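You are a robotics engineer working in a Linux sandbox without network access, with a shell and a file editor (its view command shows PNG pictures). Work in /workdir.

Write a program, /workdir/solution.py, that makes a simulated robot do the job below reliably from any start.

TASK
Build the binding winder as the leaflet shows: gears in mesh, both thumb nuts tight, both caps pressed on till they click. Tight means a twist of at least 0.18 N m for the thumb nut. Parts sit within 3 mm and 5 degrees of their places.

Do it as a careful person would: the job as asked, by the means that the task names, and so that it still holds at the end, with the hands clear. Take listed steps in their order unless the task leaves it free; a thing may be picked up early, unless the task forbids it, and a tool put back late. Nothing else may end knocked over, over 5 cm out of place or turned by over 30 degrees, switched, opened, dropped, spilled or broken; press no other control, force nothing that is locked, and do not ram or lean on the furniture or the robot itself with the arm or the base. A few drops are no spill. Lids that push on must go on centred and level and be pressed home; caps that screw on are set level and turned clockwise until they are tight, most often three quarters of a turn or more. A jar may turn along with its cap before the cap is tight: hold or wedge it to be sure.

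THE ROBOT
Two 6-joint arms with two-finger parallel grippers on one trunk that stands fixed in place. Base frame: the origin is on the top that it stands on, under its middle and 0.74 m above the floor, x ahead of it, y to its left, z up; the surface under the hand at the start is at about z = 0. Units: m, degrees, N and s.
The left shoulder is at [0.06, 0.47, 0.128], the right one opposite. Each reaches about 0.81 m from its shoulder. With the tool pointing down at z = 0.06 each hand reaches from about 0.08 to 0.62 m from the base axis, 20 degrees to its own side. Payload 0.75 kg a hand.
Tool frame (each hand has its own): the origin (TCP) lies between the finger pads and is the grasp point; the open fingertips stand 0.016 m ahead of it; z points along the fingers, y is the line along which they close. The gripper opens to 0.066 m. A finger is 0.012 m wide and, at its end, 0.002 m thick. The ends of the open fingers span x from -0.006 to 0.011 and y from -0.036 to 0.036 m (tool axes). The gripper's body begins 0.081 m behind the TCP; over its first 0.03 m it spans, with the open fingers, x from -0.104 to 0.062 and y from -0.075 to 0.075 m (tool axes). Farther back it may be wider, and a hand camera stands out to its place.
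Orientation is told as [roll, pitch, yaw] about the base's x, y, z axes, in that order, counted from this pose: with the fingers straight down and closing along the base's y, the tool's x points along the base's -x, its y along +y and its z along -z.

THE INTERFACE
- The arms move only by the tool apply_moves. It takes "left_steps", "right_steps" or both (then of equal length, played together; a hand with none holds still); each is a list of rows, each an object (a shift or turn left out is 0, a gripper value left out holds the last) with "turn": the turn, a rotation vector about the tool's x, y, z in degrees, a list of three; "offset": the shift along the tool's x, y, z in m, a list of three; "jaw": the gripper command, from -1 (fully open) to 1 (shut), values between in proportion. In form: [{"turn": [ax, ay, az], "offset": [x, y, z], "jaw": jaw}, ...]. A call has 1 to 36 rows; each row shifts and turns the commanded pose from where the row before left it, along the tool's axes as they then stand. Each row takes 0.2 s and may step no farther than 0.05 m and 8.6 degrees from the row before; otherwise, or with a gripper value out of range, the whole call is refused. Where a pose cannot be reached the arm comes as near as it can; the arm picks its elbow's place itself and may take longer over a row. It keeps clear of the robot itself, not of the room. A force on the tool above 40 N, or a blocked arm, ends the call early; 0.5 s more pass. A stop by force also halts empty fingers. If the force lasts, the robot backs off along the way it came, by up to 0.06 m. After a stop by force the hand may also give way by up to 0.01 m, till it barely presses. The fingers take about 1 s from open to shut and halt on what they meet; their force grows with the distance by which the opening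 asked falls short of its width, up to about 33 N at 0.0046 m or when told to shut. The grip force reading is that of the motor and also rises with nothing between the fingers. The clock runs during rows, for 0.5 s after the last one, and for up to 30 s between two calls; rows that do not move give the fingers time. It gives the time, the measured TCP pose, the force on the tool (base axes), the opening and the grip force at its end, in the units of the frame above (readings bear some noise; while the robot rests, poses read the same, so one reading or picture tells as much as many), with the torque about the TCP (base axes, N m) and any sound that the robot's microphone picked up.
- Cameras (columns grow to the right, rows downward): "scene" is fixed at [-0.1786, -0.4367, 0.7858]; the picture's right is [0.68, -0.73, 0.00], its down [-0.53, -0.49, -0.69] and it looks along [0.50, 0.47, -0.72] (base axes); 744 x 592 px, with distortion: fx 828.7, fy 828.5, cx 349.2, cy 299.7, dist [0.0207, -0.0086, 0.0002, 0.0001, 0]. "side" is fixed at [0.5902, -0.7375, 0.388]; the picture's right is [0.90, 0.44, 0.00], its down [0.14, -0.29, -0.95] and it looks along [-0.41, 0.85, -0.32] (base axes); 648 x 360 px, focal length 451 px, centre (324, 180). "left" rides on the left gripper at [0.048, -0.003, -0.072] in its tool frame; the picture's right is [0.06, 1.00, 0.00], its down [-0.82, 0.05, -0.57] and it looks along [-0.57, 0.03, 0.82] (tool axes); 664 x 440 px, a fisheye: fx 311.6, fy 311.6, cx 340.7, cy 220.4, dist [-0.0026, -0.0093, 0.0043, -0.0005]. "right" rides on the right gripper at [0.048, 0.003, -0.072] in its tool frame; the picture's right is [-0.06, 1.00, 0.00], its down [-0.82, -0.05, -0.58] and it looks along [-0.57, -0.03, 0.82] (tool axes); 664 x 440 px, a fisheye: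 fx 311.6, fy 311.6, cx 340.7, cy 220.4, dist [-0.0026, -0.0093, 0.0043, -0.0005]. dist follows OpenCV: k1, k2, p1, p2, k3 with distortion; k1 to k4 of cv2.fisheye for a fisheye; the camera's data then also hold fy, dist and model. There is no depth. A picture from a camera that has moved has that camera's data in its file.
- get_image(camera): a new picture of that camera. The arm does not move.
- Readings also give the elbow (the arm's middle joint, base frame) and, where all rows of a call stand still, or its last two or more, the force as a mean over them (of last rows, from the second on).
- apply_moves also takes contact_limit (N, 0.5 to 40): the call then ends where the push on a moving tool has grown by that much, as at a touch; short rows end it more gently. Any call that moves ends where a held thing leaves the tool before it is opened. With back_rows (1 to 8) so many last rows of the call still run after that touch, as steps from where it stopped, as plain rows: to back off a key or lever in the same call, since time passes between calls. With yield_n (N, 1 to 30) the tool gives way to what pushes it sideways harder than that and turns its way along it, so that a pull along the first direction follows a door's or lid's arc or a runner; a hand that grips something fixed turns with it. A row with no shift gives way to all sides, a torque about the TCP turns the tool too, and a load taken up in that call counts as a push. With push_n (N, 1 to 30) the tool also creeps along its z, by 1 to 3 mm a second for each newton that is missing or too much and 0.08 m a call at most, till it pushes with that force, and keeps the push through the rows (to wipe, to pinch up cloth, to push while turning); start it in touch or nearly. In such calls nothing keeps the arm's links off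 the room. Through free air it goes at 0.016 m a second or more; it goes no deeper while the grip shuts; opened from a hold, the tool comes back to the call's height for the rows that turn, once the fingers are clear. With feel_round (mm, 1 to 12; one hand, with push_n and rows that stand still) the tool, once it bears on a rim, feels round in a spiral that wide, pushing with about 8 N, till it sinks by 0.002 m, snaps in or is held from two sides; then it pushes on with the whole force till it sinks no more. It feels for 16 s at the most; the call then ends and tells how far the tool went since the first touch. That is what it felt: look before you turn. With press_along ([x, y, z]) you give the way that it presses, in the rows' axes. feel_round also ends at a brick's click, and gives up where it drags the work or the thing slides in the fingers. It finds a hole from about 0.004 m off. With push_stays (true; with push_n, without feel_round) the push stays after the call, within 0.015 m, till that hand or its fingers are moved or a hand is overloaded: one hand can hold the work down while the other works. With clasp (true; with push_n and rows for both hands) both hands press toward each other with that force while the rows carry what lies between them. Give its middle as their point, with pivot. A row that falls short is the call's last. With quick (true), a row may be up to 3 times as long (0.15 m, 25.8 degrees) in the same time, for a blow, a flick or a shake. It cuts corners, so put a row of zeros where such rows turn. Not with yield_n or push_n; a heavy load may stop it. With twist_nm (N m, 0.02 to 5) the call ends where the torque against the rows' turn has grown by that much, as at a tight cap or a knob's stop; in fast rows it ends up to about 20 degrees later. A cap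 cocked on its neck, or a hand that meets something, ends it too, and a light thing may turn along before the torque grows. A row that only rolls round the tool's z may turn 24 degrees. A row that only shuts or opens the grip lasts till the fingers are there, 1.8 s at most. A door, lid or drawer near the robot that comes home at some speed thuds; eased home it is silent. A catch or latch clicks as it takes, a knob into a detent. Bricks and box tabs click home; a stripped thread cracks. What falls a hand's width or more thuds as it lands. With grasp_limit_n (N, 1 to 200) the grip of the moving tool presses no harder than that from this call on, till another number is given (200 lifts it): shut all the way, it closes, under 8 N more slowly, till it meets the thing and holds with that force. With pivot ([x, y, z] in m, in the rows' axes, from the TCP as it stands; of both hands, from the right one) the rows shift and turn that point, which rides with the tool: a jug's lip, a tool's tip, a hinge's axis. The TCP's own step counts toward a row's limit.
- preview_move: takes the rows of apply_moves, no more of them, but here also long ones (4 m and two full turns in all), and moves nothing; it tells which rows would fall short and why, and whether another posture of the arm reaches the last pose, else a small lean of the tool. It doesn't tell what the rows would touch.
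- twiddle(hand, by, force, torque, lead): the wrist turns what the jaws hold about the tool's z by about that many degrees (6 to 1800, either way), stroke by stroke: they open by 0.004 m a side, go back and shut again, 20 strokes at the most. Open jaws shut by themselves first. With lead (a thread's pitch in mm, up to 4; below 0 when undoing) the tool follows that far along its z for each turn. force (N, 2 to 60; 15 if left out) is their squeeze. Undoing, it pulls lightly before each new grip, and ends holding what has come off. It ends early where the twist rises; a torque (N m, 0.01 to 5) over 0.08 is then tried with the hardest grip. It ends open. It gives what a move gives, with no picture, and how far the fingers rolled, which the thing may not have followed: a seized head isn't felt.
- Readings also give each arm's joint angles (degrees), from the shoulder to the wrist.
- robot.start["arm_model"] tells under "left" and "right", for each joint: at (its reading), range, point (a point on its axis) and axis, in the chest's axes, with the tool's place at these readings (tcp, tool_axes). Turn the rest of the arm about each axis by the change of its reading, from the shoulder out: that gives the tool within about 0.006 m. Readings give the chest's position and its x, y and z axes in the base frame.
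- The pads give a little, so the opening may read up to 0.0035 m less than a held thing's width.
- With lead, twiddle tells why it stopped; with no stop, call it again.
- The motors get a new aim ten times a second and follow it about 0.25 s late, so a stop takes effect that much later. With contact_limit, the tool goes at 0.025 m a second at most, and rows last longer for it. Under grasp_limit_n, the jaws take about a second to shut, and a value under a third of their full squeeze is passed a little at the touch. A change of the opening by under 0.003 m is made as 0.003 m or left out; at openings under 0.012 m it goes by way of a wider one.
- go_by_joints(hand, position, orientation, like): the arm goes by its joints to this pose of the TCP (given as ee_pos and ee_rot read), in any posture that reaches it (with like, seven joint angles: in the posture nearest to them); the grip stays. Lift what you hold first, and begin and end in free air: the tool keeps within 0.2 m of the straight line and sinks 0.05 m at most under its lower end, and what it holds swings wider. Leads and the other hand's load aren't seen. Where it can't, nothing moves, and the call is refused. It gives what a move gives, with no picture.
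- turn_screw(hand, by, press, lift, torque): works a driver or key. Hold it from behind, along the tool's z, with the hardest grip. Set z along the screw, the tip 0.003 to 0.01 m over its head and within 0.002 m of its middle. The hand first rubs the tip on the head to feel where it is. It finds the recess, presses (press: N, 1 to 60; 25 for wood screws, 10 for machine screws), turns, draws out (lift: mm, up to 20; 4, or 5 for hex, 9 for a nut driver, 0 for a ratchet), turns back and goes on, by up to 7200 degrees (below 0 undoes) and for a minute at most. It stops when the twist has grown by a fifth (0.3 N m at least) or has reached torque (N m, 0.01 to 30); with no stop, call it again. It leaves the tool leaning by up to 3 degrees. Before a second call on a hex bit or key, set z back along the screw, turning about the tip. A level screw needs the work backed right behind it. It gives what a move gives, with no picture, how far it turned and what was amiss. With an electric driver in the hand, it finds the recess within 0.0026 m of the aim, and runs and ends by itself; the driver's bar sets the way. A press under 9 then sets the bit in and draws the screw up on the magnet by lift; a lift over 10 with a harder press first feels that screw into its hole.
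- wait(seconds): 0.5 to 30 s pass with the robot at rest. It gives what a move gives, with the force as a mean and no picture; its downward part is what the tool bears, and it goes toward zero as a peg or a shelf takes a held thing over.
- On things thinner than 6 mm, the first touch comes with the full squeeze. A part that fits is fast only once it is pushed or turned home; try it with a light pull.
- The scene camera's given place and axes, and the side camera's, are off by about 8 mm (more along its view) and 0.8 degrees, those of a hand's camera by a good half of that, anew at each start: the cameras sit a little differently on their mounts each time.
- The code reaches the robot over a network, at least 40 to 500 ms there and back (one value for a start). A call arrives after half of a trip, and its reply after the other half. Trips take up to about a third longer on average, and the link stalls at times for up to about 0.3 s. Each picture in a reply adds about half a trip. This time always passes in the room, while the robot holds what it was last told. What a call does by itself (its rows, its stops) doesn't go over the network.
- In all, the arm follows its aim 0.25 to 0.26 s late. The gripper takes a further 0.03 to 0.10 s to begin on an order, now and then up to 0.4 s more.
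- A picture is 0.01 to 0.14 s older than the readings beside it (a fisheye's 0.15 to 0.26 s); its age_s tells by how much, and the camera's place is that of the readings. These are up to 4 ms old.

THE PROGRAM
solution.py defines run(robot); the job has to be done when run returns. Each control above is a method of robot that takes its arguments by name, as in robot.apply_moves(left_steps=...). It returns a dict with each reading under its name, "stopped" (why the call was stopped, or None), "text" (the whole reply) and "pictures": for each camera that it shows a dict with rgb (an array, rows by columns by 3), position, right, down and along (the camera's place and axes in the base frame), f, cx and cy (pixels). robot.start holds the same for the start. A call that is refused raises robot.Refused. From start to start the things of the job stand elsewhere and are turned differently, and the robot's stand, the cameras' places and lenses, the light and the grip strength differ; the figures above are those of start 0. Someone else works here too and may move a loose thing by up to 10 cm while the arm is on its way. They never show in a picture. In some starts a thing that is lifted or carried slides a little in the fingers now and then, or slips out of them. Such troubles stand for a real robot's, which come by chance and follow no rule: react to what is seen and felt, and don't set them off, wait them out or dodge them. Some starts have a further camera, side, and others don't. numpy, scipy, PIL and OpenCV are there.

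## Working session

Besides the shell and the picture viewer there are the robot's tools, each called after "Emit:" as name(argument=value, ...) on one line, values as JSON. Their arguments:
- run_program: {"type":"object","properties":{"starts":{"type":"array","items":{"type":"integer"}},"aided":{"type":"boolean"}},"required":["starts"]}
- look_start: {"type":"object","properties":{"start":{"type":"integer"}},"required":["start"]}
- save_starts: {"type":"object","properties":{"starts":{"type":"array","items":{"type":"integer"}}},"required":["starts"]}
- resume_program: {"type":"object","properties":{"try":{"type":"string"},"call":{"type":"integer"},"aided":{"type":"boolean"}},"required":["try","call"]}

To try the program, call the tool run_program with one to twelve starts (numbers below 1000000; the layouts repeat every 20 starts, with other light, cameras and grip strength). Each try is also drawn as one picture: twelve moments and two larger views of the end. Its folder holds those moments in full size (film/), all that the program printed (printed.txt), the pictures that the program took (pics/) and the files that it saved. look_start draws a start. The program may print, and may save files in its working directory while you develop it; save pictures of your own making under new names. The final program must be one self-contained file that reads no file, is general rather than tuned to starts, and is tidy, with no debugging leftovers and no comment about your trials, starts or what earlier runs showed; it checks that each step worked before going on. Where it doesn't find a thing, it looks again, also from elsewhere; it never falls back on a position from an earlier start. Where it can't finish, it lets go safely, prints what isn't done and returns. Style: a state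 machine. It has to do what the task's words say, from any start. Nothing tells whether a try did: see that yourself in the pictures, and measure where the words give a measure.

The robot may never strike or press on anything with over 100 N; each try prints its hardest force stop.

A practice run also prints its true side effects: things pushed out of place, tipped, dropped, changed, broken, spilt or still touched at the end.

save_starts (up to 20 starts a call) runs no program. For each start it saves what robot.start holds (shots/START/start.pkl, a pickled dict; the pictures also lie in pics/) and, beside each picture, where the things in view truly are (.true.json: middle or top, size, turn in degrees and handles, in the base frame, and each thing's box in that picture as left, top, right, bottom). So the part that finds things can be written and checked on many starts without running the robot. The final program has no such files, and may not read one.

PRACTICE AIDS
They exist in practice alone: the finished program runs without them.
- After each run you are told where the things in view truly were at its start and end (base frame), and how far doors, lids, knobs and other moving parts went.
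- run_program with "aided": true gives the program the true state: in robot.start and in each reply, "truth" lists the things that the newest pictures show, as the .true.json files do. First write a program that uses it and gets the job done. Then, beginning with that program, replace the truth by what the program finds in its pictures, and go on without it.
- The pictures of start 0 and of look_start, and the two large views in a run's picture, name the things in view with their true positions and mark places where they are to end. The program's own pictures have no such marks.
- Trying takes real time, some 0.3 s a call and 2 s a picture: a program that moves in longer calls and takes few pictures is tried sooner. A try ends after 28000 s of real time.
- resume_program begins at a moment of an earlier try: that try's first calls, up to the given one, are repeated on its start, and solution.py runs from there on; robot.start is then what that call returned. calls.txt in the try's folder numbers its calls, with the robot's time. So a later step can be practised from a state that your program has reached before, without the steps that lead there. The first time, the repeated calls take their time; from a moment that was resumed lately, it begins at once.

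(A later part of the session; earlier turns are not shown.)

Emit:
run_program(starts=[82,83,84,85,87,88,89,91,92,93,94,95])

```text
start 82: the program ran to its end; ended at 1552 s after 947 calls; force stops 0; side effects: none; picture: runs/028_start82/film.png
truly, at the start (base frame, m): large gear middle [0.278, -0.224, 0.038], turned -80.0 degrees; small gear middle [0.21, 0.418, 0.043], turned 127.0 degrees; middle gear middle [0.171, 0.327, 0.018], turned 175.0 degrees; bridge plate middle [0.445, 0.05, 0.028], turned -90.0 degrees; crank middle [0.379, -0.31, 0.032], turned -147.0 degrees; binding reel middle [0.346, 0.314, 0.024], turned 21.0 degrees; thumb nut middle [0.396, 0.183, 0.02], turned 164.0 degrees; thumb nut middle [0.405, -0.145, 0.02], turned 167.0 degrees; crank cap middle [0.497, -0.136, 0.019], turned 1.0 degrees; reel cap middle [0.467, 0.264, 0.019], turned -105.0 degrees; winder base middle [0.305, 0.05, 0.041], turned -90.0 degrees; grey project board middle [0.35, 0.05, 0.012], turned -90.0 degrees; turned star flag middle [0.395, -0.394, 0.001], its own corners [[0.422, -0.432, 0.001], [0.42, -0.356, 0.001], [0.322, -0.394, 0.0], [0.322, -0.394, 0.0]], 100% lying open; turned holly flag middle [0.267, -0.396, 0.001], its own corners [[0.291, -0.435, 0.001], [0.294, -0.36, 0.001], [0.193, -0.393, 0.0], [0.193, -0.393, 0.0]], 100% lying open; winder leaflet middle [0.625, 0.05, 0.133], turned -90.0 degrees; turned deer flag middle [0.394, -0.505, 0.001], its own corners [[0.42, -0.543, 0.001], [0.42, -0.467, 0.001], [0.32, -0.505, 0.001], [0.32, -0.505, 0.001]], 100% lying open
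truly, at the end (base frame, m): large gear middle [0.305, -0.001, 0.056], turned -91.0 degrees; small gear middle [0.305, 0.102, 0.061], turned 91.0 degrees; middle gear middle [0.306, 0.059, 0.041], turned -134.0 degrees; bridge plate middle [0.306, 0.051, 0.056], turned -90.0 degrees; crank middle [0.379, -0.31, 0.032], turned -146.0 degrees; binding reel middle [0.346, 0.314, 0.024], turned 21.0 degrees; thumb nut middle [0.396, 0.183, 0.02], turned 164.0 degrees; thumb nut middle [0.304, -0.129, 0.02], turned -101.0 degrees; crank cap middle [0.497, -0.136, 0.019], turned 1.0 degrees; reel cap middle [0.467, 0.264, 0.019], turned -105.0 degrees; turned star flag middle [0.395, -0.394, 0.001], its own corners [[0.422, -0.432, 0.001], [0.42, -0.356, 0.001], [0.322, -0.394, 0.0], [0.322, -0.394, 0.0]], 100% lying open; turned holly flag middle [0.267, -0.396, 0.001], its own corners [[0.291, -0.435, 0.001], [0.294, -0.36, 0.001], [0.193, -0.393, 0.0], [0.193, -0.393, 0.0]], 100% lying open; turned deer flag middle [0.394, -0.505, 0.001], its own corners [[0.42, -0.543, 0.001], [0.42, -0.467, 0.001], [0.32, -0.505, 0.001], [0.32, -0.505, 0.001]], 100% lying open; turned forest flag middle [0.259, -0.521, 0.001], its own corners [[0.272, -0.565, 0.001], [0.295, -0.493, 0.001], [0.189, -0.5, 0.0], [0.189, -0.5, 0.0]], 100% lying open; winder base middle [0.305, 0.05, 0.041], turned -90.0 degrees; grey project board middle [0.35, 0.05, 0.012], turned -90.0 degrees
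mount: the bridge plate does not go down
mount: the bridge plate does not go down
mount: the right hand was stopped: stopped in row 10 (right hand): the held thing left the tool; the commanded pose is now the measured one
mount: the thumb nut does not slip onto its place
mount: the thumb nut does not slip onto its place
mount: the thumb nut does not slip onto its place
mount: the thumb nut does not slip onto its place
mount: the thumb nut does not slip onto its place
mount: the thumb nut does not slip onto its place
mount: the thumb nut does not slip onto its place
mount: the thumb nut does not slip onto its place
Not done: thumb nut, thumb nut, reel, crank, crank cap, reel cap

start 83: the program ran to its end; ended at 1093 s after 580 calls; force stops 0; side effects: none; picture: runs/028_start83/film.png
truly, at the start (base frame, m): large gear middle [0.193, -0.187, 0.038], turned 3.0 degrees; small gear middle [0.292, 0.338, 0.043], turned -115.0 degrees; middle gear middle [0.192, 0.119, 0.023], turned 151.0 degrees; bridge plate middle [0.445, 0.05, 0.028], turned -90.0 degrees; crank middle [0.523, -0.225, 0.029], turned -172.0 degrees; binding reel middle [0.41, 0.407, 0.024], turned 32.0 degrees; thumb nut middle [0.375, 0.241, 0.02], turned -16.0 degrees; thumb nut middle [0.377, 0.007, 0.02], turned -95.0 degrees; crank cap middle [0.39, -0.141, 0.019], turned -122.0 degrees; reel cap middle [0.331, 0.234, 0.019], turned -178.0 degrees; winder base middle [0.305, 0.05, 0.041], turned -90.0 degrees; grey project board middle [0.35, 0.05, 0.012], turned -90.0 degrees; turned star flag middle [0.395, -0.394, 0.001], its own corners [[0.422, -0.432, 0.001], [0.42, -0.356, 0.001], [0.322, -0.394, 0.0], [0.322, -0.394, 0.0]], 100% lying open; turned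 holly flag middle [0.267, -0.396, 0.001], its own corners [[0.291, -0.435, 0.001], [0.294, -0.36, 0.001], [0.193, -0.393, 0.0], [0.193, -0.393, 0.0]], 100% lying open; winder leaflet middle [0.625, 0.05, 0.133], turned -90.0 degrees; turned deer flag middle [0.394, -0.505, 0.001], its own corners [[0.42, -0.543, 0.001], [0.42, -0.467, 0.001], [0.32, -0.505, 0.001], [0.32, -0.505, 0.001]], 100% lying open
truly, at the end (base frame, m): large gear middle [0.305, -0.002, 0.056], turned 1.0 degrees; small gear middle [0.305, 0.101, 0.061], turned -153.0 degrees; middle gear middle [0.304, 0.059, 0.041], turned 160.0 degrees; bridge plate middle [0.304, 0.051, 0.056], turned -90.0 degrees; crank middle [0.305, -0.023, 0.081], turned -89.0 degrees; binding reel middle [0.305, 0.101, 0.073], turned 25.0 degrees; thumb nut middle [0.304, 0.175, 0.068], turned -77.0 degrees; thumb nut middle [0.305, -0.075, 0.068], turned -82.0 degrees; crank cap middle [0.305, -0.002, 0.082], turned -107.0 degrees; reel cap middle [0.305, 0.101, 0.092], turned -162.0 degrees; turned star flag middle [0.395, -0.394, 0.001], its own corners [[0.422, -0.432, 0.001], [0.42, -0.356, 0.001], [0.322, -0.394, 0.0], [0.322, -0.394, 0.0]], 100% lying open; turned holly flag middle [0.267, -0.396, 0.001], its own corners [[0.291, -0.435, 0.001], [0.294, -0.36, 0.001], [0.193, -0.393, 0.0], [0.193, -0.393, 0.0]], 100% lying open; turned deer flag middle [0.394, -0.505, 0.001], its own corners [[0.42, -0.543, 0.001], [0.42, -0.467, 0.001], [0.32, -0.505, 0.001], [0.32, -0.505, 0.001]], 100% lying open; turned forest flag middle [0.259, -0.521, 0.001], its own corners [[0.272, -0.565, 0.001], [0.295, -0.493, 0.001], [0.189, -0.5, 0.0], [0.189, -0.5, 0.0]], 100% lying open; winder base middle [0.305, 0.05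, 0.041], turned -90.0 degrees; grey project board middle [0.35, 0.05, 0.012], turned -90.0 degrees
mount: the bridge plate does not go down
The winder is built.

start 84: the program ran to its end; ended at 939 s after 524 calls; force stops 0; side effects: none; picture: runs/028_start84/film.png
truly, at the start (base frame, m): large gear middle [0.175, -0.065, 0.035], turned -80.0 degrees; small gear middle [0.292, 0.45, 0.037], turned 20.0 degrees; middle gear middle [0.206, 0.407, 0.023], turned -91.0 degrees; bridge plate middle [0.445, 0.05, 0.028], turned -90.0 degrees; crank middle [0.374, -0.29, 0.032], turned -5.0 degrees; binding reel middle [0.42, 0.345, 0.024], turned -26.0 degrees; thumb nut middle [0.373, 0.231, 0.02], turned 144.0 degrees; thumb nut middle [0.381, 0.055, 0.02], turned -48.0 degrees; crank cap middle [0.442, -0.115, 0.019], turned 17.0 degrees; reel cap middle [0.456, 0.233, 0.019], turned 153.0 degrees; winder base middle [0.305, 0.05, 0.041], turned -90.0 degrees; grey project board middle [0.35, 0.05, 0.012], turned -90.0 degrees; winder leaflet middle [0.623, 0.056, 0.133], turned -90.0 degrees; turned star flag middle [0.395, -0.394, 0.001], its own corners [[0.422, -0.432, 0.001], [0.421, -0.356, 0.001], [0.322, -0.394, 0.0], [0.322, -0.394, 0.0]], 100% lying open; turned holly flag middle [0.267, -0.396, 0.001], its own corners [[0.291, -0.435, 0.001], [0.294, -0.36, 0.001], [0.194, -0.393, 0.0], [0.194, -0.393, 0.0]], 100% lying open
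truly, at the end (base frame, m): large gear middle [0.304, -0.002, 0.056], turned -180.0 degrees; small gear middle [0.304, 0.101, 0.061], turned -58.0 degrees; middle gear middle [0.305, 0.058, 0.041], turned -135.0 degrees; bridge plate middle [0.304, 0.05, 0.056], turned -90.0 degrees; crank middle [0.305, -0.023, 0.081], turned -90.0 degrees; binding reel middle [0.304, 0.102, 0.073], turned -58.0 degrees; thumb nut middle [0.305, 0.175, 0.068], turned 110.0 degrees; thumb nut middle [0.304, -0.075, 0.068], turned -154.0 degrees; crank cap middle [0.304, -0.002, 0.082], turned 41.0 degrees; reel cap middle [0.304, 0.101, 0.092], turned 123.0 degrees; turned star flag middle [0.395, -0.394, 0.001], its own corners [[0.422, -0.432, 0.001], [0.421, -0.356, 0.001], [0.322, -0.394, 0.0], [0.322, -0.394, 0.0]], 100% lying open; turned holly flag middle [0.267, -0.396, 0.001], its own corners [[0.291, -0.435, 0.001], [0.294, -0.36, 0.001], [0.194, -0.393, 0.0], [0.194, -0.393, 0.0]], 100% lying open; turned deer flag middle [0.394, -0.505, 0.001], its own corners [[0.42, -0.543, 0.001], [0.42, -0.467, 0.001], [0.32, -0.505, 0.001], [0.32, -0.505, 0.001]], 100% lying open; turned forest flag middle [0.259, -0.521, 0.001], its own corners [[0.272, -0.564, 0.001], [0.296, -0.493, 0.001], [0.189, -0.499, 0.0], [0.189, -0.499, 0.0]], 100% lying open; winder base middle [0.304, 0.05, 0.041], turned -90.0 degrees; grey project board middle [0.35, 0.05, 0.012], turned -90.0 degrees
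The winder is built.

start 85: the program ran to its end; ended at 1171 s after 585 calls; force stops 0; side effects: none; picture: runs/028_start85/film.png
truly, at the start (base frame, m): large gear middle [0.167, -0.115, 0.034], turned 6.0 degrees; small gear middle [0.158, 0.185, 0.031], turned -145.0 degrees; middle gear middle [0.164, 0.028, 0.017], turned -124.0 degrees; bridge plate middle [0.445, 0.05, 0.028], turned -90.0 degrees; crank middle [0.385, -0.242, 0.032], turned 139.0 degrees; binding reel middle [0.461, 0.399, 0.024], turned -159.0 degrees; thumb nut middle [0.368, 0.247, 0.02], turned 78.0 degrees; thumb nut middle [0.438, -0.134, 0.02], turned 50.0 degrees; crank cap middle [0.391, -0.15, 0.019], turned -123.0 degrees; reel cap middle [0.444, 0.251, 0.019], turned 7.0 degrees; winder base middle [0.305, 0.05, 0.041], turned -90.0 degrees; grey project board middle [0.35, 0.05, 0.012], turned -90.0 degrees; winder leaflet middle [0.631, 0.053, 0.133], turned -90.0 degrees; turned holly flag middle [0.267, -0.396, 0.001], its own corners [[0.291, -0.435, 0.001], [0.294, -0.36, 0.001], [0.194, -0.393, 0.0], [0.194, -0.393, 0.0]], 100% lying open; turned star flag middle [0.395, -0.394, 0.001], its own corners [[0.422, -0.432, 0.001], [0.421, -0.356, 0.001], [0.322, -0.394, 0.0], [0.322, -0.394, 0.0]], 100% lying open; turned deer flag middle [0.394, -0.505, 0.001], its own corners [[0.42, -0.543, 0.001], [0.42, -0.467, 0.001], [0.32, -0.505, 0.001], [0.32, -0.505, 0.001]], 100% lying open
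truly, at the end (base frame, m): large gear middle [0.306, -0.001, 0.056], turned -2.0 degrees; small gear middle [0.305, 0.103, 0.061], turned 151.0 degrees; middle gear middle [0.306, 0.06, 0.041], turned 158.0 degrees; bridge plate middle [0.305, 0.052, 0.056], turned -90.0 degrees; crank middle [0.306, -0.022, 0.081], turned -91.0 degrees; binding reel middle [0.306, 0.103, 0.073], turned 151.0 degrees; thumb nut middle [0.305, 0.176, 0.068], turned 46.0 degrees; thumb nut middle [0.306, -0.074, 0.068], turned 49.0 degrees; crank cap middle [0.306, -0.001, 0.082], turned -109.0 degrees; reel cap middle [0.305, 0.103, 0.092], turned -8.0 degrees; turned star flag middle [0.395, -0.394, 0.001], its own corners [[0.422, -0.432, 0.001], [0.421, -0.356, 0.001], [0.322, -0.394, 0.0], [0.322, -0.394, 0.0]], 100% lying open; turned holly flag middle [0.267, -0.396, 0.001], its own corners [[0.291, -0.435, 0.001], [0.294, -0.36, 0.001], [0.194, -0.393, 0.0], [0.194, -0.393, 0.0]], 100% lying open; turned deer flag middle [0.394, -0.505, 0.001], its own corners [[0.42, -0.543, 0.001], [0.42, -0.467, 0.001], [0.32, -0.505, 0.001], [0.32, -0.505, 0.001]], 100% lying open; turned forest flag middle [0.259, -0.521, 0.001], its own corners [[0.272, -0.564, 0.001], [0.296, -0.493, 0.001], [0.189, -0.499, 0.0], [0.189, -0.499, 0.0]], 100% lying open; winder base middle [0.306, 0.051, 0.041], turned -90.0 degrees; grey project board middle [0.35, 0.05, 0.012], turned -90.0 degrees
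pick: the small gear is not where it was
fasten: the right hand was stopped: stopped in row 25 (right hand): the held thing left the tool; the commanded pose is now the measured one
The winder is built.

start 87: the program ran to its end; ended at 1030 s after 550 calls; force stops 0; side effects: none; picture: runs/028_start87/film.png
truly, at the start (base frame, m): large gear middle [0.247, -0.201, 0.038], turned -49.0 degrees; small gear middle [0.215, 0.125, 0.043], turned 144.0 degrees; middle gear middle [0.167, 0.285, 0.017], turned -22.0 degrees; bridge plate middle [0.445, 0.05, 0.028], turned -90.0 degrees; crank middle [0.349, -0.279, 0.032], turned -57.0 degrees; binding reel middle [0.369, 0.279, 0.024], turned 104.0 degrees; thumb nut middle [0.394, 0.002, 0.02], turned 173.0 degrees; thumb nut middle [0.471, -0.161, 0.02], turned -21.0 degrees; crank cap middle [0.408, -0.168, 0.019], turned -22.0 degrees; reel cap middle [0.386, 0.142, 0.019], turned 1.0 degrees; winder base middle [0.305, 0.05, 0.041], turned -90.0 degrees; grey project board middle [0.35, 0.05, 0.012], turned -90.0 degrees; turned star flag middle [0.395, -0.394, 0.001], its own corners [[0.422, -0.432, 0.001], [0.42, -0.356, 0.001], [0.322, -0.394, 0.0], [0.322, -0.394, 0.0]], 100% lying open; turned holly flag middle [0.267, -0.396, 0.001], its own corners [[0.291, -0.435, 0.001], [0.294, -0.36, 0.001], [0.193, -0.393, 0.0], [0.193, -0.393, 0.0]], 100% lying open; turned deer flag middle [0.394, -0.505, 0.001], its own corners [[0.42, -0.543, 0.001], [0.42, -0.467, 0.001], [0.32, -0.505, 0.001], [0.32, -0.505, 0.001]], 100% lying open; winder leaflet middle [0.625, 0.05, 0.133], turned -90.0 degrees
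truly, at the end (base frame, m): large gear middle [0.305, -0.003, 0.056], turned 1.0 degrees; small gear middle [0.305, 0.101, 0.061], turned 152.0 degrees; middle gear middle [0.305, 0.058, 0.041], turned -23.0 degrees; bridge plate middle [0.304, 0.05, 0.056], turned -90.0 degrees; crank middle [0.306, -0.023, 0.081], turned -88.0 degrees; binding reel middle [0.305, 0.1, 0.073], turned 62.0 degrees; thumb nut middle [0.305, 0.174, 0.068], turned 155.0 degrees; thumb nut middle [0.305, -0.076, 0.068], turned -6.0 degrees; crank cap middle [0.305, -0.003, 0.082], turned -9.0 degrees; reel cap middle [0.305, 0.101, 0.092], turned -32.0 degrees; turned star flag middle [0.395, -0.394, 0.001], its own corners [[0.422, -0.432, 0.001], [0.42, -0.356, 0.001], [0.322, -0.394, 0.0], [0.322, -0.394, 0.0]], 100% lying open; turned holly flag middle [0.267, -0.396, 0.001], its own corners [[0.291, -0.435, 0.001], [0.294, -0.36, 0.001], [0.193, -0.393, 0.0], [0.193, -0.393, 0.0]], 100% lying open; turned deer flag middle [0.394, -0.505, 0.001], its own corners [[0.42, -0.543, 0.001], [0.42, -0.467, 0.001], [0.32, -0.505, 0.001], [0.32, -0.505, 0.001]], 100% lying open; turned forest flag middle [0.259, -0.521, 0.001], its own corners [[0.272, -0.565, 0.001], [0.295, -0.493, 0.001], [0.189, -0.5, 0.0], [0.189, -0.5, 0.0]], 100% lying open; winder base middle [0.305, 0.049, 0.041], turned -90.0 degrees; grey project board middle [0.35, 0.05, 0.012], turned -90.0 degrees
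The winder is built.

start 88: the program ran to its end; ended at 1137 s after 554 calls; force stops 0; side effects: none; picture: runs/028_start88/film.png
truly, at the start (base frame, m): large gear middle [0.26, -0.212, 0.038], turned 20.0 degrees; small gear middle [0.161, 0.146, 0.031], turned 139.0 degrees; middle gear middle [0.196, 0.35, 0.023], turned 165.0 degrees; bridge plate middle [0.445, 0.05, 0.028], turned -90.0 degrees; crank middle [0.463, -0.238, 0.032], turned -84.0 degrees; binding reel middle [0.43, 0.332, 0.024], turned 93.0 degrees; thumb nut middle [0.38, 0.224, 0.02], turned 6.0 degrees; thumb nut middle [0.495, -0.123, 0.02], turned 43.0 degrees; crank cap middle [0.498, 0.026, 0.019], turned 71.0 degrees; reel cap middle [0.453, 0.249, 0.019], turned -115.0 degrees; winder base middle [0.305, 0.05, 0.041], turned -90.0 degrees; grey project board middle [0.35, 0.05, 0.012], turned -90.0 degrees; winder leaflet middle [0.625, 0.032, 0.133], turned -90.0 degrees; turned star flag middle [0.395, -0.394, 0.001], its own corners [[0.422, -0.432, 0.001], [0.421, -0.356, 0.001], [0.322, -0.394, 0.0], [0.322, -0.394, 0.0]], 100% lying open; turned holly flag middle [0.267, -0.396, 0.001], its own corners [[0.291, -0.435, 0.001], [0.294, -0.36, 0.001], [0.194, -0.393, 0.0], [0.194, -0.393, 0.0]], 100% lying open
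truly, at the end (base frame, m): large gear middle [0.305, -0.002, 0.056], turned 2.0 degrees; small gear middle [0.305, 0.101, 0.061], turned 153.0 degrees; middle gear middle [0.305, 0.058, 0.041], turned 134.0 degrees; bridge plate middle [0.306, 0.049, 0.056], turned -90.0 degrees; crank middle [0.305, -0.023, 0.081], turned -89.0 degrees; binding reel middle [0.305, 0.101, 0.073], turned 63.0 degrees; thumb nut middle [0.305, 0.175, 0.068], turned -41.0 degrees; thumb nut middle [0.305, -0.075, 0.068], turned 38.0 degrees; crank cap middle [0.305, -0.002, 0.082], turned 56.0 degrees; reel cap middle [0.305, 0.101, 0.092], turned -144.0 degrees; turned star flag middle [0.395, -0.394, 0.001], its own corners [[0.422, -0.432, 0.001], [0.421, -0.356, 0.001], [0.322, -0.394, 0.0], [0.322, -0.394, 0.0]], 100% lying open; turned holly flag middle [0.267, -0.396, 0.001], its own corners [[0.291, -0.435, 0.001], [0.294, -0.36, 0.001], [0.194, -0.393, 0.0], [0.194, -0.393, 0.0]], 100% lying open; turned deer flag middle [0.394, -0.505, 0.001], its own corners [[0.42, -0.543, 0.001], [0.42, -0.467, 0.001], [0.32, -0.505, 0.001], [0.32, -0.505, 0.001]], 100% lying open; turned forest flag middle [0.259, -0.521, 0.001], its own corners [[0.272, -0.564, 0.001], [0.296, -0.493, 0.001], [0.189, -0.499, 0.0], [0.189, -0.499, 0.0]], 100% lying open; winder base middle [0.305, 0.05, 0.041], turned -90.0 degrees; grey project board middle [0.35, 0.05, 0.012], turned -90.0 degrees
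pick: the large gear is not where it was
The winder is built.

start 89: the program ran to its end; ended at 1006 s after 538 calls; force stops 0; side effects: none; picture: runs/028_start89/film.png
truly, at the start (base frame, m): large gear middle [0.154, -0.124, 0.032], turned -10.0 degrees; small gear middle [0.193, 0.398, 0.043], turned -30.0 degrees; middle gear middle [0.309, 0.353, 0.023], turned -37.0 degrees; bridge plate middle [0.445, 0.05, 0.028], turned -90.0 degrees; crank middle [0.466, -0.301, 0.032], turned 102.0 degrees; binding reel middle [0.472, 0.329, 0.024], turned 97.0 degrees; thumb nut middle [0.397, 0.204, 0.02], turned 14.0 degrees; thumb nut middle [0.384, -0.077, 0.02], turned 142.0 degrees; crank cap middle [0.399, 0.061, 0.019], turned 68.0 degrees; reel cap middle [0.353, 0.258, 0.019], turned -55.0 degrees; winder base middle [0.305, 0.05, 0.041], turned -90.0 degrees; grey project board middle [0.35, 0.05, 0.012], turned -90.0 degrees; winder leaflet middle [0.625, 0.05, 0.133], turned -90.0 degrees; turned star flag middle [0.395, -0.394, 0.001], its own corners [[0.422, -0.432, 0.001], [0.421, -0.356, 0.001], [0.322, -0.394, 0.0], [0.322, -0.394, 0.0]], 100% lying open; turned holly flag middle [0.267, -0.396, 0.001], its own corners [[0.291, -0.435, 0.001], [0.294, -0.36, 0.001], [0.194, -0.393, 0.0], [0.194, -0.393, 0.0]], 100% lying open; turned deer flag middle [0.394, -0.505, 0.001], its own corners [[0.42, -0.543, 0.001], [0.42, -0.467, 0.001], [0.32, -0.505, 0.001], [0.32, -0.505, 0.001]], 100% lying open
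truly, at the end (base frame, m): large gear middle [0.305, -0.002, 0.056], turned -91.0 degrees; small gear middle [0.305, 0.101, 0.061], turned -59.0 degrees; middle gear middle [0.304, 0.059, 0.041], turned -67.0 degrees; bridge plate middle [0.304, 0.051, 0.056], turned -90.0 degrees; crank middle [0.304, -0.023, 0.081], turned -91.0 degrees; binding reel middle [0.305, 0.101, 0.073], turned 31.0 degrees; thumb nut middle [0.304, 0.175, 0.068], turned -24.0 degrees; thumb nut middle [0.305, -0.075, 0.068], turned 154.0 degrees; crank cap middle [0.305, -0.002, 0.082], turned 53.0 degrees; reel cap middle [0.305, 0.101, 0.092], turned -85.0 degrees; turned star flag middle [0.395, -0.394, 0.001], its own corners [[0.422, -0.432, 0.001], [0.421, -0.356, 0.001], [0.322, -0.394, 0.0], [0.322, -0.394, 0.0]], 100% lying open; turned holly flag middle [0.267, -0.396, 0.001], its own corners [[0.291, -0.435, 0.001], [0.294, -0.36, 0.001], [0.194, -0.393, 0.0], [0.194, -0.393, 0.0]], 100% lying open; turned deer flag middle [0.394, -0.505, 0.001], its own corners [[0.42, -0.543, 0.001], [0.42, -0.467, 0.001], [0.32, -0.505, 0.001], [0.32, -0.505, 0.001]], 100% lying open; turned forest flag middle [0.259, -0.521, 0.001], its own corners [[0.272, -0.564, 0.001], [0.296, -0.493, 0.001], [0.189, -0.499, 0.0], [0.189, -0.499, 0.0]], 100% lying open; winder base middle [0.304, 0.05, 0.041], turned -90.0 degrees; grey project board middle [0.35, 0.05, 0.012], turned -90.0 degrees
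pick: the left hand was stopped: left hand out of reach, approached as far as the arm can
pick: the reel is not where it was
The winder is built.

start 91: the program ran to its end; ended at 1106 s after 571 calls; force stops 0; side effects: none; picture: runs/028_start91/film.png
truly, at the start (base frame, m): large gear middle [0.3, -0.235, 0.038], turned -40.0 degrees; small gear middle [0.202, 0.084, 0.043], turned 32.0 degrees; middle gear middle [0.227, 0.424, 0.023], turned -62.0 degrees; bridge plate middle [0.445, 0.05, 0.028], turned -90.0 degrees; crank middle [0.422, -0.308, 0.032], turned 8.0 degrees; binding reel middle [0.466, 0.369, 0.024], turned -174.0 degrees; thumb nut middle [0.35, 0.255, 0.02], turned -90.0 degrees; thumb nut middle [0.441, -0.155, 0.02], turned -105.0 degrees; crank cap middle [0.482, -0.155, 0.019], turned -90.0 degrees; reel cap middle [0.444, 0.249, 0.019], turned 59.0 degrees; winder base middle [0.305, 0.05, 0.041], turned -90.0 degrees; grey project board middle [0.35, 0.05, 0.012], turned -90.0 degrees; turned star flag middle [0.395, -0.394, 0.001], its own corners [[0.422, -0.432, 0.001], [0.421, -0.356, 0.001], [0.322, -0.394, 0.0], [0.322, -0.394, 0.0]], 100% lying open; winder leaflet middle [0.629, 0.045, 0.133], turned -91.0 degrees; turned holly flag middle [0.267, -0.396, 0.001], its own corners [[0.291, -0.435, 0.001], [0.294, -0.36, 0.001], [0.194, -0.393, 0.0], [0.194, -0.393, 0.0]], 100% lying open; turned deer flag middle [0.394, -0.505, 0.001], its own corners [[0.42, -0.543, 0.001], [0.42, -0.467, 0.001], [0.32, -0.505, 0.001], [0.32, -0.505, 0.001]], 100% lying open
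truly, at the end (base frame, m): large gear middle [0.305, -0.002, 0.056], turned 1.0 degrees; small gear middle [0.305, 0.101, 0.061], turned 31.0 degrees; middle gear middle [0.305, 0.059, 0.041], turned -113.0 degrees; bridge plate middle [0.305, 0.051, 0.056], turned -90.0 degrees; crank middle [0.306, -0.023, 0.081], turned -89.0 degrees; binding reel middle [0.306, 0.101, 0.073], turned 121.0 degrees; thumb nut middle [0.305, 0.175, 0.068], turned -140.0 degrees; thumb nut middle [0.305, -0.075, 0.068], turned -106.0 degrees; crank cap middle [0.305, -0.002, 0.082], turned -63.0 degrees; reel cap middle [0.305, 0.101, 0.092], turned 29.0 degrees; turned star flag middle [0.395, -0.394, 0.001], its own corners [[0.422, -0.432, 0.001], [0.421, -0.356, 0.001], [0.322, -0.394, 0.0], [0.322, -0.394, 0.0]], 100% lying open; turned holly flag middle [0.267, -0.396, 0.001], its own corners [[0.291, -0.435, 0.001], [0.294, -0.36, 0.001], [0.194, -0.393, 0.0], [0.194, -0.393, 0.0]], 100% lying open; turned deer flag middle [0.394, -0.505, 0.001], its own corners [[0.42, -0.543, 0.001], [0.42, -0.467, 0.001], [0.32, -0.505, 0.001], [0.32, -0.505, 0.001]], 100% lying open; turned forest flag middle [0.259, -0.521, 0.001], its own corners [[0.272, -0.564, 0.001], [0.296, -0.493, 0.001], [0.189, -0.499, 0.0], [0.189, -0.499, 0.0]], 100% lying open; winder base middle [0.305, 0.05, 0.041], turned -90.0 degrees; grey project board middle [0.35, 0.05, 0.012], turned -90.0 degrees
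The winder is built.

start 92: the program ran to its end; ended at 1048 s after 588 calls; force stops 0; side effects: none; picture: runs/028_start92/film.png
truly, at the start (base frame, m): large gear middle [0.179, 0.109, 0.036], turned -99.0 degrees; small gear middle [0.163, 0.213, 0.036], turned -73.0 degrees; middle gear middle [0.204, 0.332, 0.023], turned -79.0 degrees; bridge plate middle [0.445, 0.05, 0.028], turned -90.0 degrees; crank middle [0.386, -0.221, 0.032], turned -15.0 degrees; binding reel middle [0.313, 0.334, 0.024], turned -62.0 degrees; thumb nut middle [0.33, 0.229, 0.02], turned -157.0 degrees; thumb nut middle [0.495, -0.156, 0.02], turned -135.0 degrees; crank cap middle [0.388, -0.054, 0.019], turned -49.0 degrees; reel cap middle [0.425, 0.255, 0.019], turned -90.0 degrees; winder base middle [0.305, 0.05, 0.041], turned -90.0 degrees; grey project board middle [0.35, 0.05, 0.012], turned -90.0 degrees; winder leaflet middle [0.625, 0.05, 0.133], turned -90.0 degrees; turned star flag middle [0.395, -0.394, 0.001], its own corners [[0.422, -0.432, 0.001], [0.421, -0.356, 0.001], [0.322, -0.394, 0.0], [0.322, -0.394, 0.0]], 100% lying open; turned holly flag middle [0.267, -0.396, 0.001], its own corners [[0.291, -0.435, 0.001], [0.294, -0.36, 0.001], [0.194, -0.393, 0.0], [0.194, -0.393, 0.0]], 100% lying open
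truly, at the end (base frame, m): large gear middle [0.305, -0.002, 0.056], turned 0.0 degrees; small gear middle [0.305, 0.101, 0.061], turned -117.0 degrees; middle gear middle [0.305, 0.058, 0.041], turned -90.0 degrees; bridge plate middle [0.304, 0.051, 0.056], turned -90.0 degrees; crank middle [0.305, -0.023, 0.081], turned -90.0 degrees; binding reel middle [0.305, 0.101, 0.073], turned -117.0 degrees; thumb nut middle [0.305, 0.175, 0.068], turned -174.0 degrees; thumb nut middle [0.305, -0.075, 0.068], turned -146.0 degrees; crank cap middle [0.305, -0.002, 0.082], turned -35.0 degrees; reel cap middle [0.305, 0.101, 0.092], turned -120.0 degrees; turned star flag middle [0.395, -0.394, 0.001], its own corners [[0.422, -0.432, 0.001], [0.421, -0.356, 0.001], [0.322, -0.394, 0.0], [0.322, -0.394, 0.0]], 100% lying open; turned holly flag middle [0.267, -0.396, 0.001], its own corners [[0.291, -0.435, 0.001], [0.294, -0.36, 0.001], [0.194, -0.393, 0.0], [0.194, -0.393, 0.0]], 100% lying open; turned deer flag middle [0.394, -0.505, 0.001], its own corners [[0.42, -0.543, 0.001], [0.42, -0.467, 0.001], [0.32, -0.505, 0.001], [0.32, -0.505, 0.001]], 100% lying open; turned forest flag middle [0.259, -0.521, 0.001], its own corners [[0.272, -0.564, 0.001], [0.296, -0.493, 0.001], [0.189, -0.499, 0.0], [0.189, -0.499, 0.0]], 100% lying open; grey project board middle [0.35, 0.05, 0.012], turned -90.0 degrees; winder base middle [0.305, 0.05, 0.041], turned -90.0 degrees
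The winder is built.

start 93: the program ran to its end; ended at 1018 s after 509 calls; force stops 0; side effects: none; picture: runs/028_start93/film.png
truly, at the start (base frame, m): large gear middle [0.222, -0.249, 0.038], turned -92.0 degrees; small gear middle [0.222, 0.005, 0.043], turned 166.0 degrees; middle gear middle [0.196, 0.315, 0.023], turned -153.0 degrees; bridge plate middle [0.445, 0.05, 0.028], turned -90.0 degrees; crank middle [0.383, -0.172, 0.032], turned -77.0 degrees; binding reel middle [0.396, 0.374, 0.024], turned -73.0 degrees; thumb nut middle [0.477, 0.268, 0.02], turned 119.0 degrees; thumb nut middle [0.497, -0.103, 0.02], turned -35.0 degrees; crank cap middle [0.382, -0.076, 0.019], turned -54.0 degrees; reel cap middle [0.425, 0.255, 0.019], turned -90.0 degrees; winder base middle [0.305, 0.05, 0.041], turned -90.0 degrees; grey project board middle [0.35, 0.05, 0.012], turned -90.0 degrees; turned star flag middle [0.395, -0.394, 0.001], its own corners [[0.422, -0.432, 0.001], [0.42, -0.356, 0.001], [0.322, -0.394, 0.0], [0.322, -0.394, 0.0]], 100% lying open; turned holly flag middle [0.267, -0.396, 0.001], its own corners [[0.291, -0.435, 0.001], [0.294, -0.36, 0.001], [0.193, -0.393, 0.0], [0.193, -0.393, 0.0]], 100% lying open; winder leaflet middle [0.629, 0.028, 0.133], turned -89.0 degrees
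truly, at the end (base frame, m): large gear middle [0.305, -0.002, 0.056], turned -90.0 degrees; small gear middle [0.306, 0.101, 0.061], turned -173.0 degrees; middle gear middle [0.306, 0.058, 0.041], turned -161.0 degrees; bridge plate middle [0.305, 0.05, 0.056], turned -90.0 degrees; crank middle [0.306, -0.023, 0.081], turned -90.0 degrees; binding reel middle [0.306, 0.101, 0.073], turned -83.0 degrees; thumb nut middle [0.306, 0.175, 0.068], turned 76.0 degrees; thumb nut middle [0.305, -0.075, 0.068], turned -54.0 degrees; crank cap middle [0.305, -0.002, 0.082], turned -24.0 degrees; reel cap middle [0.306, 0.101, 0.092], turned -122.0 degrees; turned star flag middle [0.395, -0.394, 0.001], its own corners [[0.422, -0.432, 0.001], [0.42, -0.356, 0.001], [0.322, -0.394, 0.0], [0.322, -0.394, 0.0]], 100% lying open; turned holly flag middle [0.267, -0.396, 0.001], its own corners [[0.291, -0.435, 0.001], [0.294, -0.36, 0.001], [0.193, -0.393, 0.0], [0.193, -0.393, 0.0]], 100% lying open; turned deer flag middle [0.394, -0.505, 0.001], its own corners [[0.42, -0.543, 0.001], [0.42, -0.467, 0.001], [0.32, -0.505, 0.001], [0.32, -0.505, 0.001]], 100% lying open; turned forest flag middle [0.259, -0.521, 0.001], its own corners [[0.272, -0.565, 0.001], [0.295, -0.493, 0.001], [0.189, -0.5, 0.0], [0.189, -0.5, 0.0]], 100% lying open; grey project board middle [0.35, 0.05, 0.012], turned -90.0 degrees; winder base middle [0.305, 0.05, 0.041], turned -90.0 degrees
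The winder is built.

start 94: the program ran to its end; ended at 1034 s after 495 calls; force stops 0; side effects: none; picture: runs/028_start94/film.png
truly, at the start (base frame, m): large gear middle [0.241, -0.258, 0.038], turned 1.0 degrees; small gear middle [0.199, 0.13, 0.043], turned -116.0 degrees; middle gear middle [0.154, 0.046, 0.011], turned 137.0 degrees; bridge plate middle [0.445, 0.05, 0.028], turned -90.0 degrees; crank middle [0.412, -0.297, 0.032], turned 55.0 degrees; binding reel middle [0.457, 0.358, 0.024], turned -106.0 degrees; thumb nut middle [0.377, 0.136, 0.02], turned 100.0 degrees; thumb nut middle [0.363, -0.129, 0.02], turned -104.0 degrees; crank cap middle [0.474, -0.131, 0.019], turned -52.0 degrees; reel cap middle [0.461, 0.25, 0.019], turned 171.0 degrees; winder base middle [0.305, 0.05, 0.041], turned -90.0 degrees; grey project board middle [0.35, 0.05, 0.012], turned -90.0 degrees; winder leaflet middle [0.625, 0.05, 0.133], turned -90.0 degrees; turned holly flag middle [0.267, -0.396, 0.001], its own corners [[0.291, -0.435, 0.001], [0.294, -0.36, 0.001], [0.194, -0.393, 0.0], [0.194, -0.393, 0.0]], 100% lying open; turned star flag middle [0.395, -0.394, 0.001], its own corners [[0.422, -0.432, 0.001], [0.421, -0.356, 0.001], [0.322, -0.394, 0.0], [0.322, -0.394, 0.0]], 100% lying open; turned forest flag middle [0.259, -0.521, 0.001], its own corners [[0.272, -0.564, 0.001], [0.296, -0.493, 0.001], [0.189, -0.499, 0.0], [0.189, -0.499, 0.0]], 100% lying open
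truly, at the end (base frame, m): large gear middle [0.305, -0.002, 0.056], turned 0.0 degrees; small gear middle [0.305, 0.101, 0.061], turned -118.0 degrees; middle gear middle [0.305, 0.058, 0.041], turned 113.0 degrees; bridge plate middle [0.304, 0.05, 0.056], turned -90.0 degrees; crank middle [0.305, -0.023, 0.081], turned -90.0 degrees; binding reel middle [0.305, 0.101, 0.073], turned -118.0 degrees; thumb nut middle [0.304, 0.175, 0.068], turned 33.0 degrees; thumb nut middle [0.305, -0.075, 0.068], turned -107.0 degrees; crank cap middle [0.305, -0.002, 0.082], turned -37.0 degrees; reel cap middle [0.305, 0.101, 0.092], turned 142.0 degrees; turned star flag middle [0.395, -0.394, 0.001], its own corners [[0.422, -0.432, 0.001], [0.421, -0.356, 0.001], [0.322, -0.394, 0.0], [0.322, -0.394, 0.0]], 100% lying open; turned holly flag middle [0.267, -0.396, 0.001], its own corners [[0.291, -0.435, 0.001], [0.294, -0.36, 0.001], [0.194, -0.393, 0.0], [0.194, -0.393, 0.0]], 100% lying open; turned deer flag middle [0.394, -0.505, 0.001], its own corners [[0.42, -0.543, 0.001], [0.42, -0.467, 0.001], [0.32, -0.505, 0.001], [0.32, -0.505, 0.001]], 100% lying open; turned forest flag middle [0.259, -0.521, 0.001], its own corners [[0.272, -0.564, 0.001], [0.296, -0.493, 0.001], [0.189, -0.499, 0.0], [0.189, -0.499, 0.0]], 100% lying open; grey project board middle [0.35, 0.05, 0.012], turned -90.0 degrees; winder base middle [0.304, 0.05, 0.041], turned -90.0 degrees
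The winder is built.

start 95: the program ran to its end; ended at 1106 s after 554 calls; force stops 0; side effects: none; picture: runs/028_start95/film.png
truly, at the start (base frame, m): large gear middle [0.216, -0.221, 0.038], turned -106.0 degrees; small gear middle [0.167, 0.038, 0.031], turned 9.0 degrees; middle gear middle [0.253, 0.325, 0.023], turned -166.0 degrees; bridge plate middle [0.445, 0.05, 0.028], turned -90.0 degrees; crank middle [0.401, -0.316, 0.032], turned 93.0 degrees; binding reel middle [0.445, 0.379, 0.024], turned 100.0 degrees; thumb nut middle [0.497, -0.023, 0.02], turned -107.0 degrees; thumb nut middle [0.385, -0.003, 0.02], turned 30.0 degrees; crank cap middle [0.355, -0.119, 0.019], turned -89.0 degrees; reel cap middle [0.386, 0.266, 0.019], turned 19.0 degrees; winder base middle [0.305, 0.05, 0.041], turned -90.0 degrees; grey project board middle [0.35, 0.05, 0.012], turned -90.0 degrees; turned star flag middle [0.395, -0.394, 0.001], its own corners [[0.422, -0.432, 0.001], [0.42, -0.356, 0.001], [0.322, -0.394, 0.0], [0.322, -0.394, 0.0]], 100% lying open; turned holly flag middle [0.267, -0.396, 0.001], its own corners [[0.291, -0.435, 0.001], [0.294, -0.36, 0.001], [0.193, -0.393, 0.0], [0.193, -0.393, 0.0]], 100% lying open; winder leaflet middle [0.625, 0.05, 0.133], turned -90.0 degrees; turned deer flag middle [0.394, -0.505, 0.001], its own corners [[0.42, -0.543, 0.001], [0.42, -0.467, 0.001], [0.32, -0.505, 0.001], [0.32, -0.505, 0.001]], 100% lying open
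truly, at the end (base frame, m): large gear middle [0.305, -0.002, 0.056], turned -88.0 degrees; small gear middle [0.304, 0.101, 0.061], turned 4.0 degrees; middle gear middle [0.304, 0.059, 0.041], turned 177.0 degrees; bridge plate middle [0.304, 0.05, 0.056], turned -90.0 degrees; crank middle [0.304, -0.023, 0.081], turned -90.0 degrees; binding reel middle [0.304, 0.101, 0.073], turned 94.0 degrees; thumb nut middle [0.304, -0.075, 0.068], turned -117.0 degrees; thumb nut middle [0.304, 0.175, 0.068], turned -8.0 degrees; crank cap middle [0.305, -0.002, 0.082], turned -134.0 degrees; reel cap middle [0.304, 0.101, 0.092], turned -12.0 degrees; turned star flag middle [0.395, -0.394, 0.001], its own corners [[0.422, -0.432, 0.001], [0.42, -0.356, 0.001], [0.322, -0.394, 0.0], [0.322, -0.394, 0.0]], 100% lying open; turned holly flag middle [0.267, -0.396, 0.001], its own corners [[0.291, -0.435, 0.001], [0.294, -0.36, 0.001], [0.193, -0.393, 0.0], [0.193, -0.393, 0.0]], 100% lying open; turned deer flag middle [0.394, -0.505, 0.001], its own corners [[0.42, -0.543, 0.001], [0.42, -0.467, 0.001], [0.32, -0.505, 0.001], [0.32, -0.505, 0.001]], 100% lying open; turned forest flag middle [0.259, -0.521, 0.001], its own corners [[0.272, -0.565, 0.001], [0.295, -0.493, 0.001], [0.189, -0.5, 0.0], [0.189, -0.5, 0.0]], 100% lying open; grey project board middle [0.35, 0.05, 0.012], turned -90.0 degrees; winder base middle [0.304, 0.05, 0.041], turned -90.0 degrees
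survey: the board and the base were not seen well enough
pick: the thumb nut is not where it was
The winder is built.
```

```bash
cd /workdir; cp solution.py sol_run028.py; ls runs/028_start82 runs/028_start82/pics | head -30; ls runs/028_start82/pics | wc -l; sed -n 1,6p runs/028_start82/calls.txt | cut -c1-300; grep -n "left the tool\|thud\|heard" runs/028_start82/calls.txt | cut -c1-250 | head
```

```text
runs/028_start82:
calls.txt
film
film.png
pics
printed.txt
solution.py

runs/028_start82/pics:
000_left.json
000_left.png
000_right.json
000_right.png
000_scene.json
000_scene.png
000_side.json
000_side.png
004_left.json
004_left.png
006_left.json
006_left.png
009_left.json
009_left.png
011_left.json
011_left.png
014_left.json
014_left.png
018_right.json
018_right.png
020_right.json
338
1 3.8 s apply_moves
2 6.1 s apply_moves
3 6.3 s get_image
4 9.9 s apply_moves
5 10.1 s get_image
6 14.3 s apply_moves
```

View /workdir/runs/028_start82/film.png

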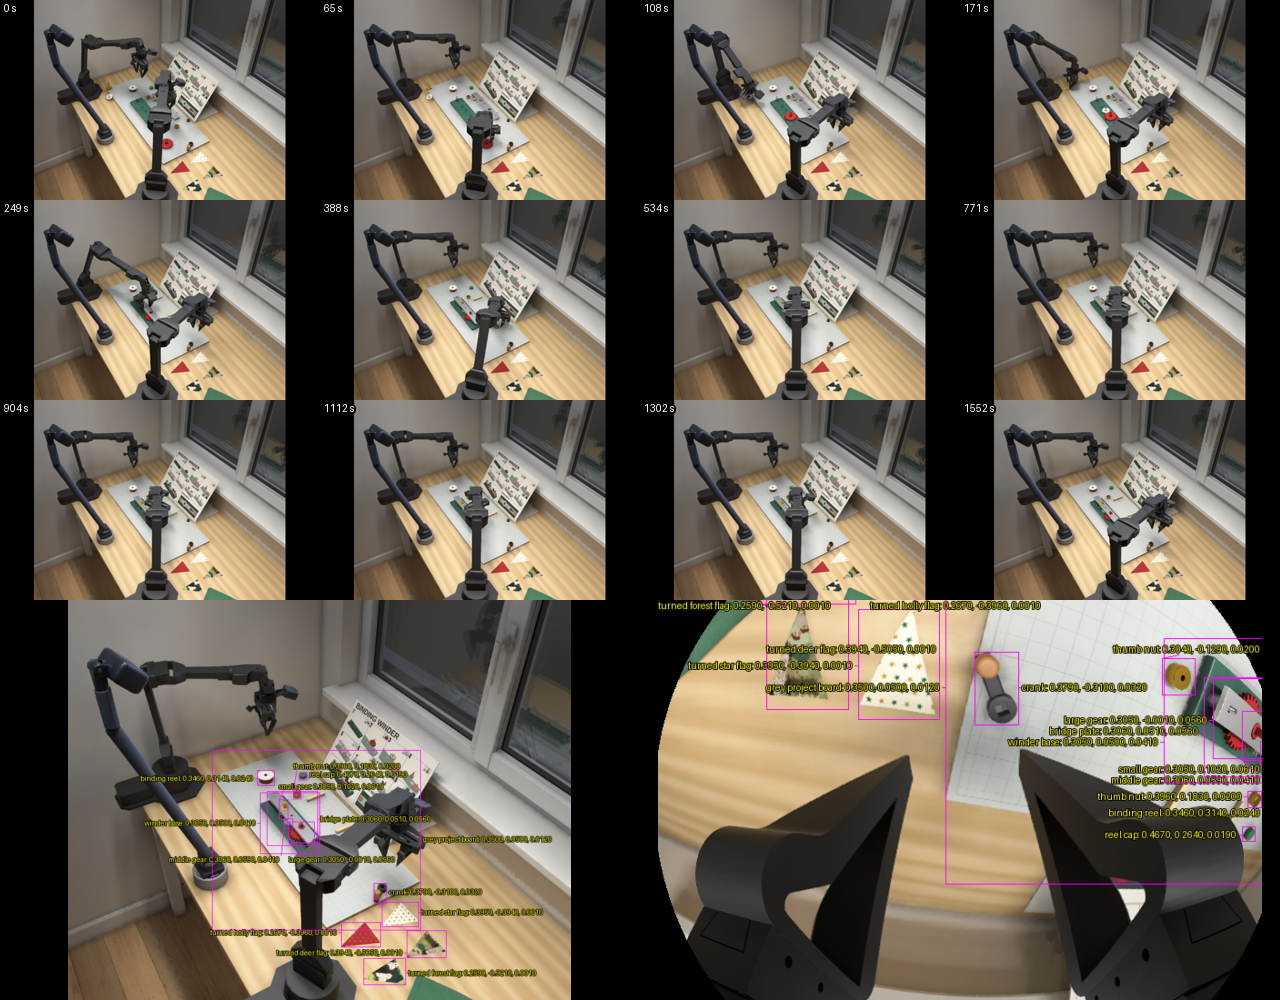

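```bash
cd /workdir && python3 - <<'E'
import glob,re
L=open('runs/028_start82/calls.txt').read().split('\n')
pics=sorted(glob.glob('runs/028_start82/pics/*.png'))
g=[l for l in L if 'get_image' in l]
print(len(g),len(pics))
for l,p in list(zip(g,pics[4:]))[36:85]: print(l,p[-14:],end=' | ')
print([l for l in L if 'wait' in l])
E
```

```text
165 169
135 255.1 s get_image s/163_left.png | 140 262.6 s get_image s/169_left.png | 142 265.6 s get_image s/171_left.png | 150 277.9 s get_image s/180_left.png | 155 290.4 s get_image s/185_left.png | 166 314.4 s get_image s/198_left.png | 168 318.8 s get_image s/200_left.png | 170 324.9 s get_image s/202_left.png | 172 328.0 s get_image s/204_left.png | 175 331.8 s get_image s/208_left.png | 177 339.6 s get_image s/210_left.png | 179 342.1 s get_image s/212_left.png | 192 362.2 s get_image s/226_left.png | 196 367.8 s get_image s/231_left.png | 200 382.7 s get_image /235_right.png | 202 385.8 s get_image /237_right.png | 206 391.5 s get_image /242_right.png | 212 403.6 s get_image /248_right.png | 214 406.4 s get_image /250_right.png | 216 411.2 s get_image /253_right.png | 218 414.4 s get_image /255_right.png | 221 418.1 s get_image /258_right.png | 223 423.6 s get_image /260_right.png | 225 426.4 s get_image /262_right.png | 230 433.1 s get_image /268_right.png | 236 441.8 s get_image /274_right.png | 243 451.9 s get_image /281_right.png | 256 472.0 s get_image /295_right.png | 263 482.6 s get_image /303_right.png | 269 491.6 s get_image /309_right.png | 277 503.3 s get_image /317_right.png | 285 514.9 s get_image /326_right.png | 293 526.6 s get_image /334_right.png | 303 541.8 s get_image /345_right.png | 305 544.9 s get_image /347_right.png | 311 553.5 s get_image /353_right.png | 318 564.1 s get_image /361_right.png | 329 581.0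 s get_image /372_right.png | 337 593.5 s get_image /381_right.png | 343 602.3 s get_image /387_right.png | 353 617.3 s get_image /397_right.png | 362 631.2 s get_image /407_right.png | 369 641.4 s get_image /414_right.png | 376 651.6 s get_image /421_right.png | 388 672.0 s get_image /434_right.png | 399 692.2 s get_image /445_right.png | 401 695.2 s get_image /447_right.png | 403 701.9 s get_image /450_right.png | 405 705.1 s get_image /452_right.png | ['136 256.7 s wait', '138 260.0 s wait', '151 279.5 s wait', '153 282.8 s wait', '208 396.2 s wait', '209 397.4 s wait', '299 536.9 s wait', '300 538.0 s wait', '384 664.9 s wait', '385 666.0 s wait', '488 832.8 s wait', '489 834.0 s wait', '569 952.9 s wait', '570 954.1 s wait', '669 1115.1 s wait', '670 1116.3 s wait', '758 1247.9 s wait', '759 1249.1 s wait', '855 1404.6 s wait', '856 1405.8 s wait', '933 1521.2 s wait', '934 1522.4 s wait']
```

```bash
cd /workdir && python3 - <<'E'
import cv2,numpy as np
ims=[cv2.imread(f'runs/028_start82/pics/{n}_right.png') for n in ('242','248','250','253','255','258')]
cv2.imwrite('o.png',np.vstack([np.hstack(ims[i:i+2]) for i in (0,2,4)]))
E
```

```text
(no output)
```

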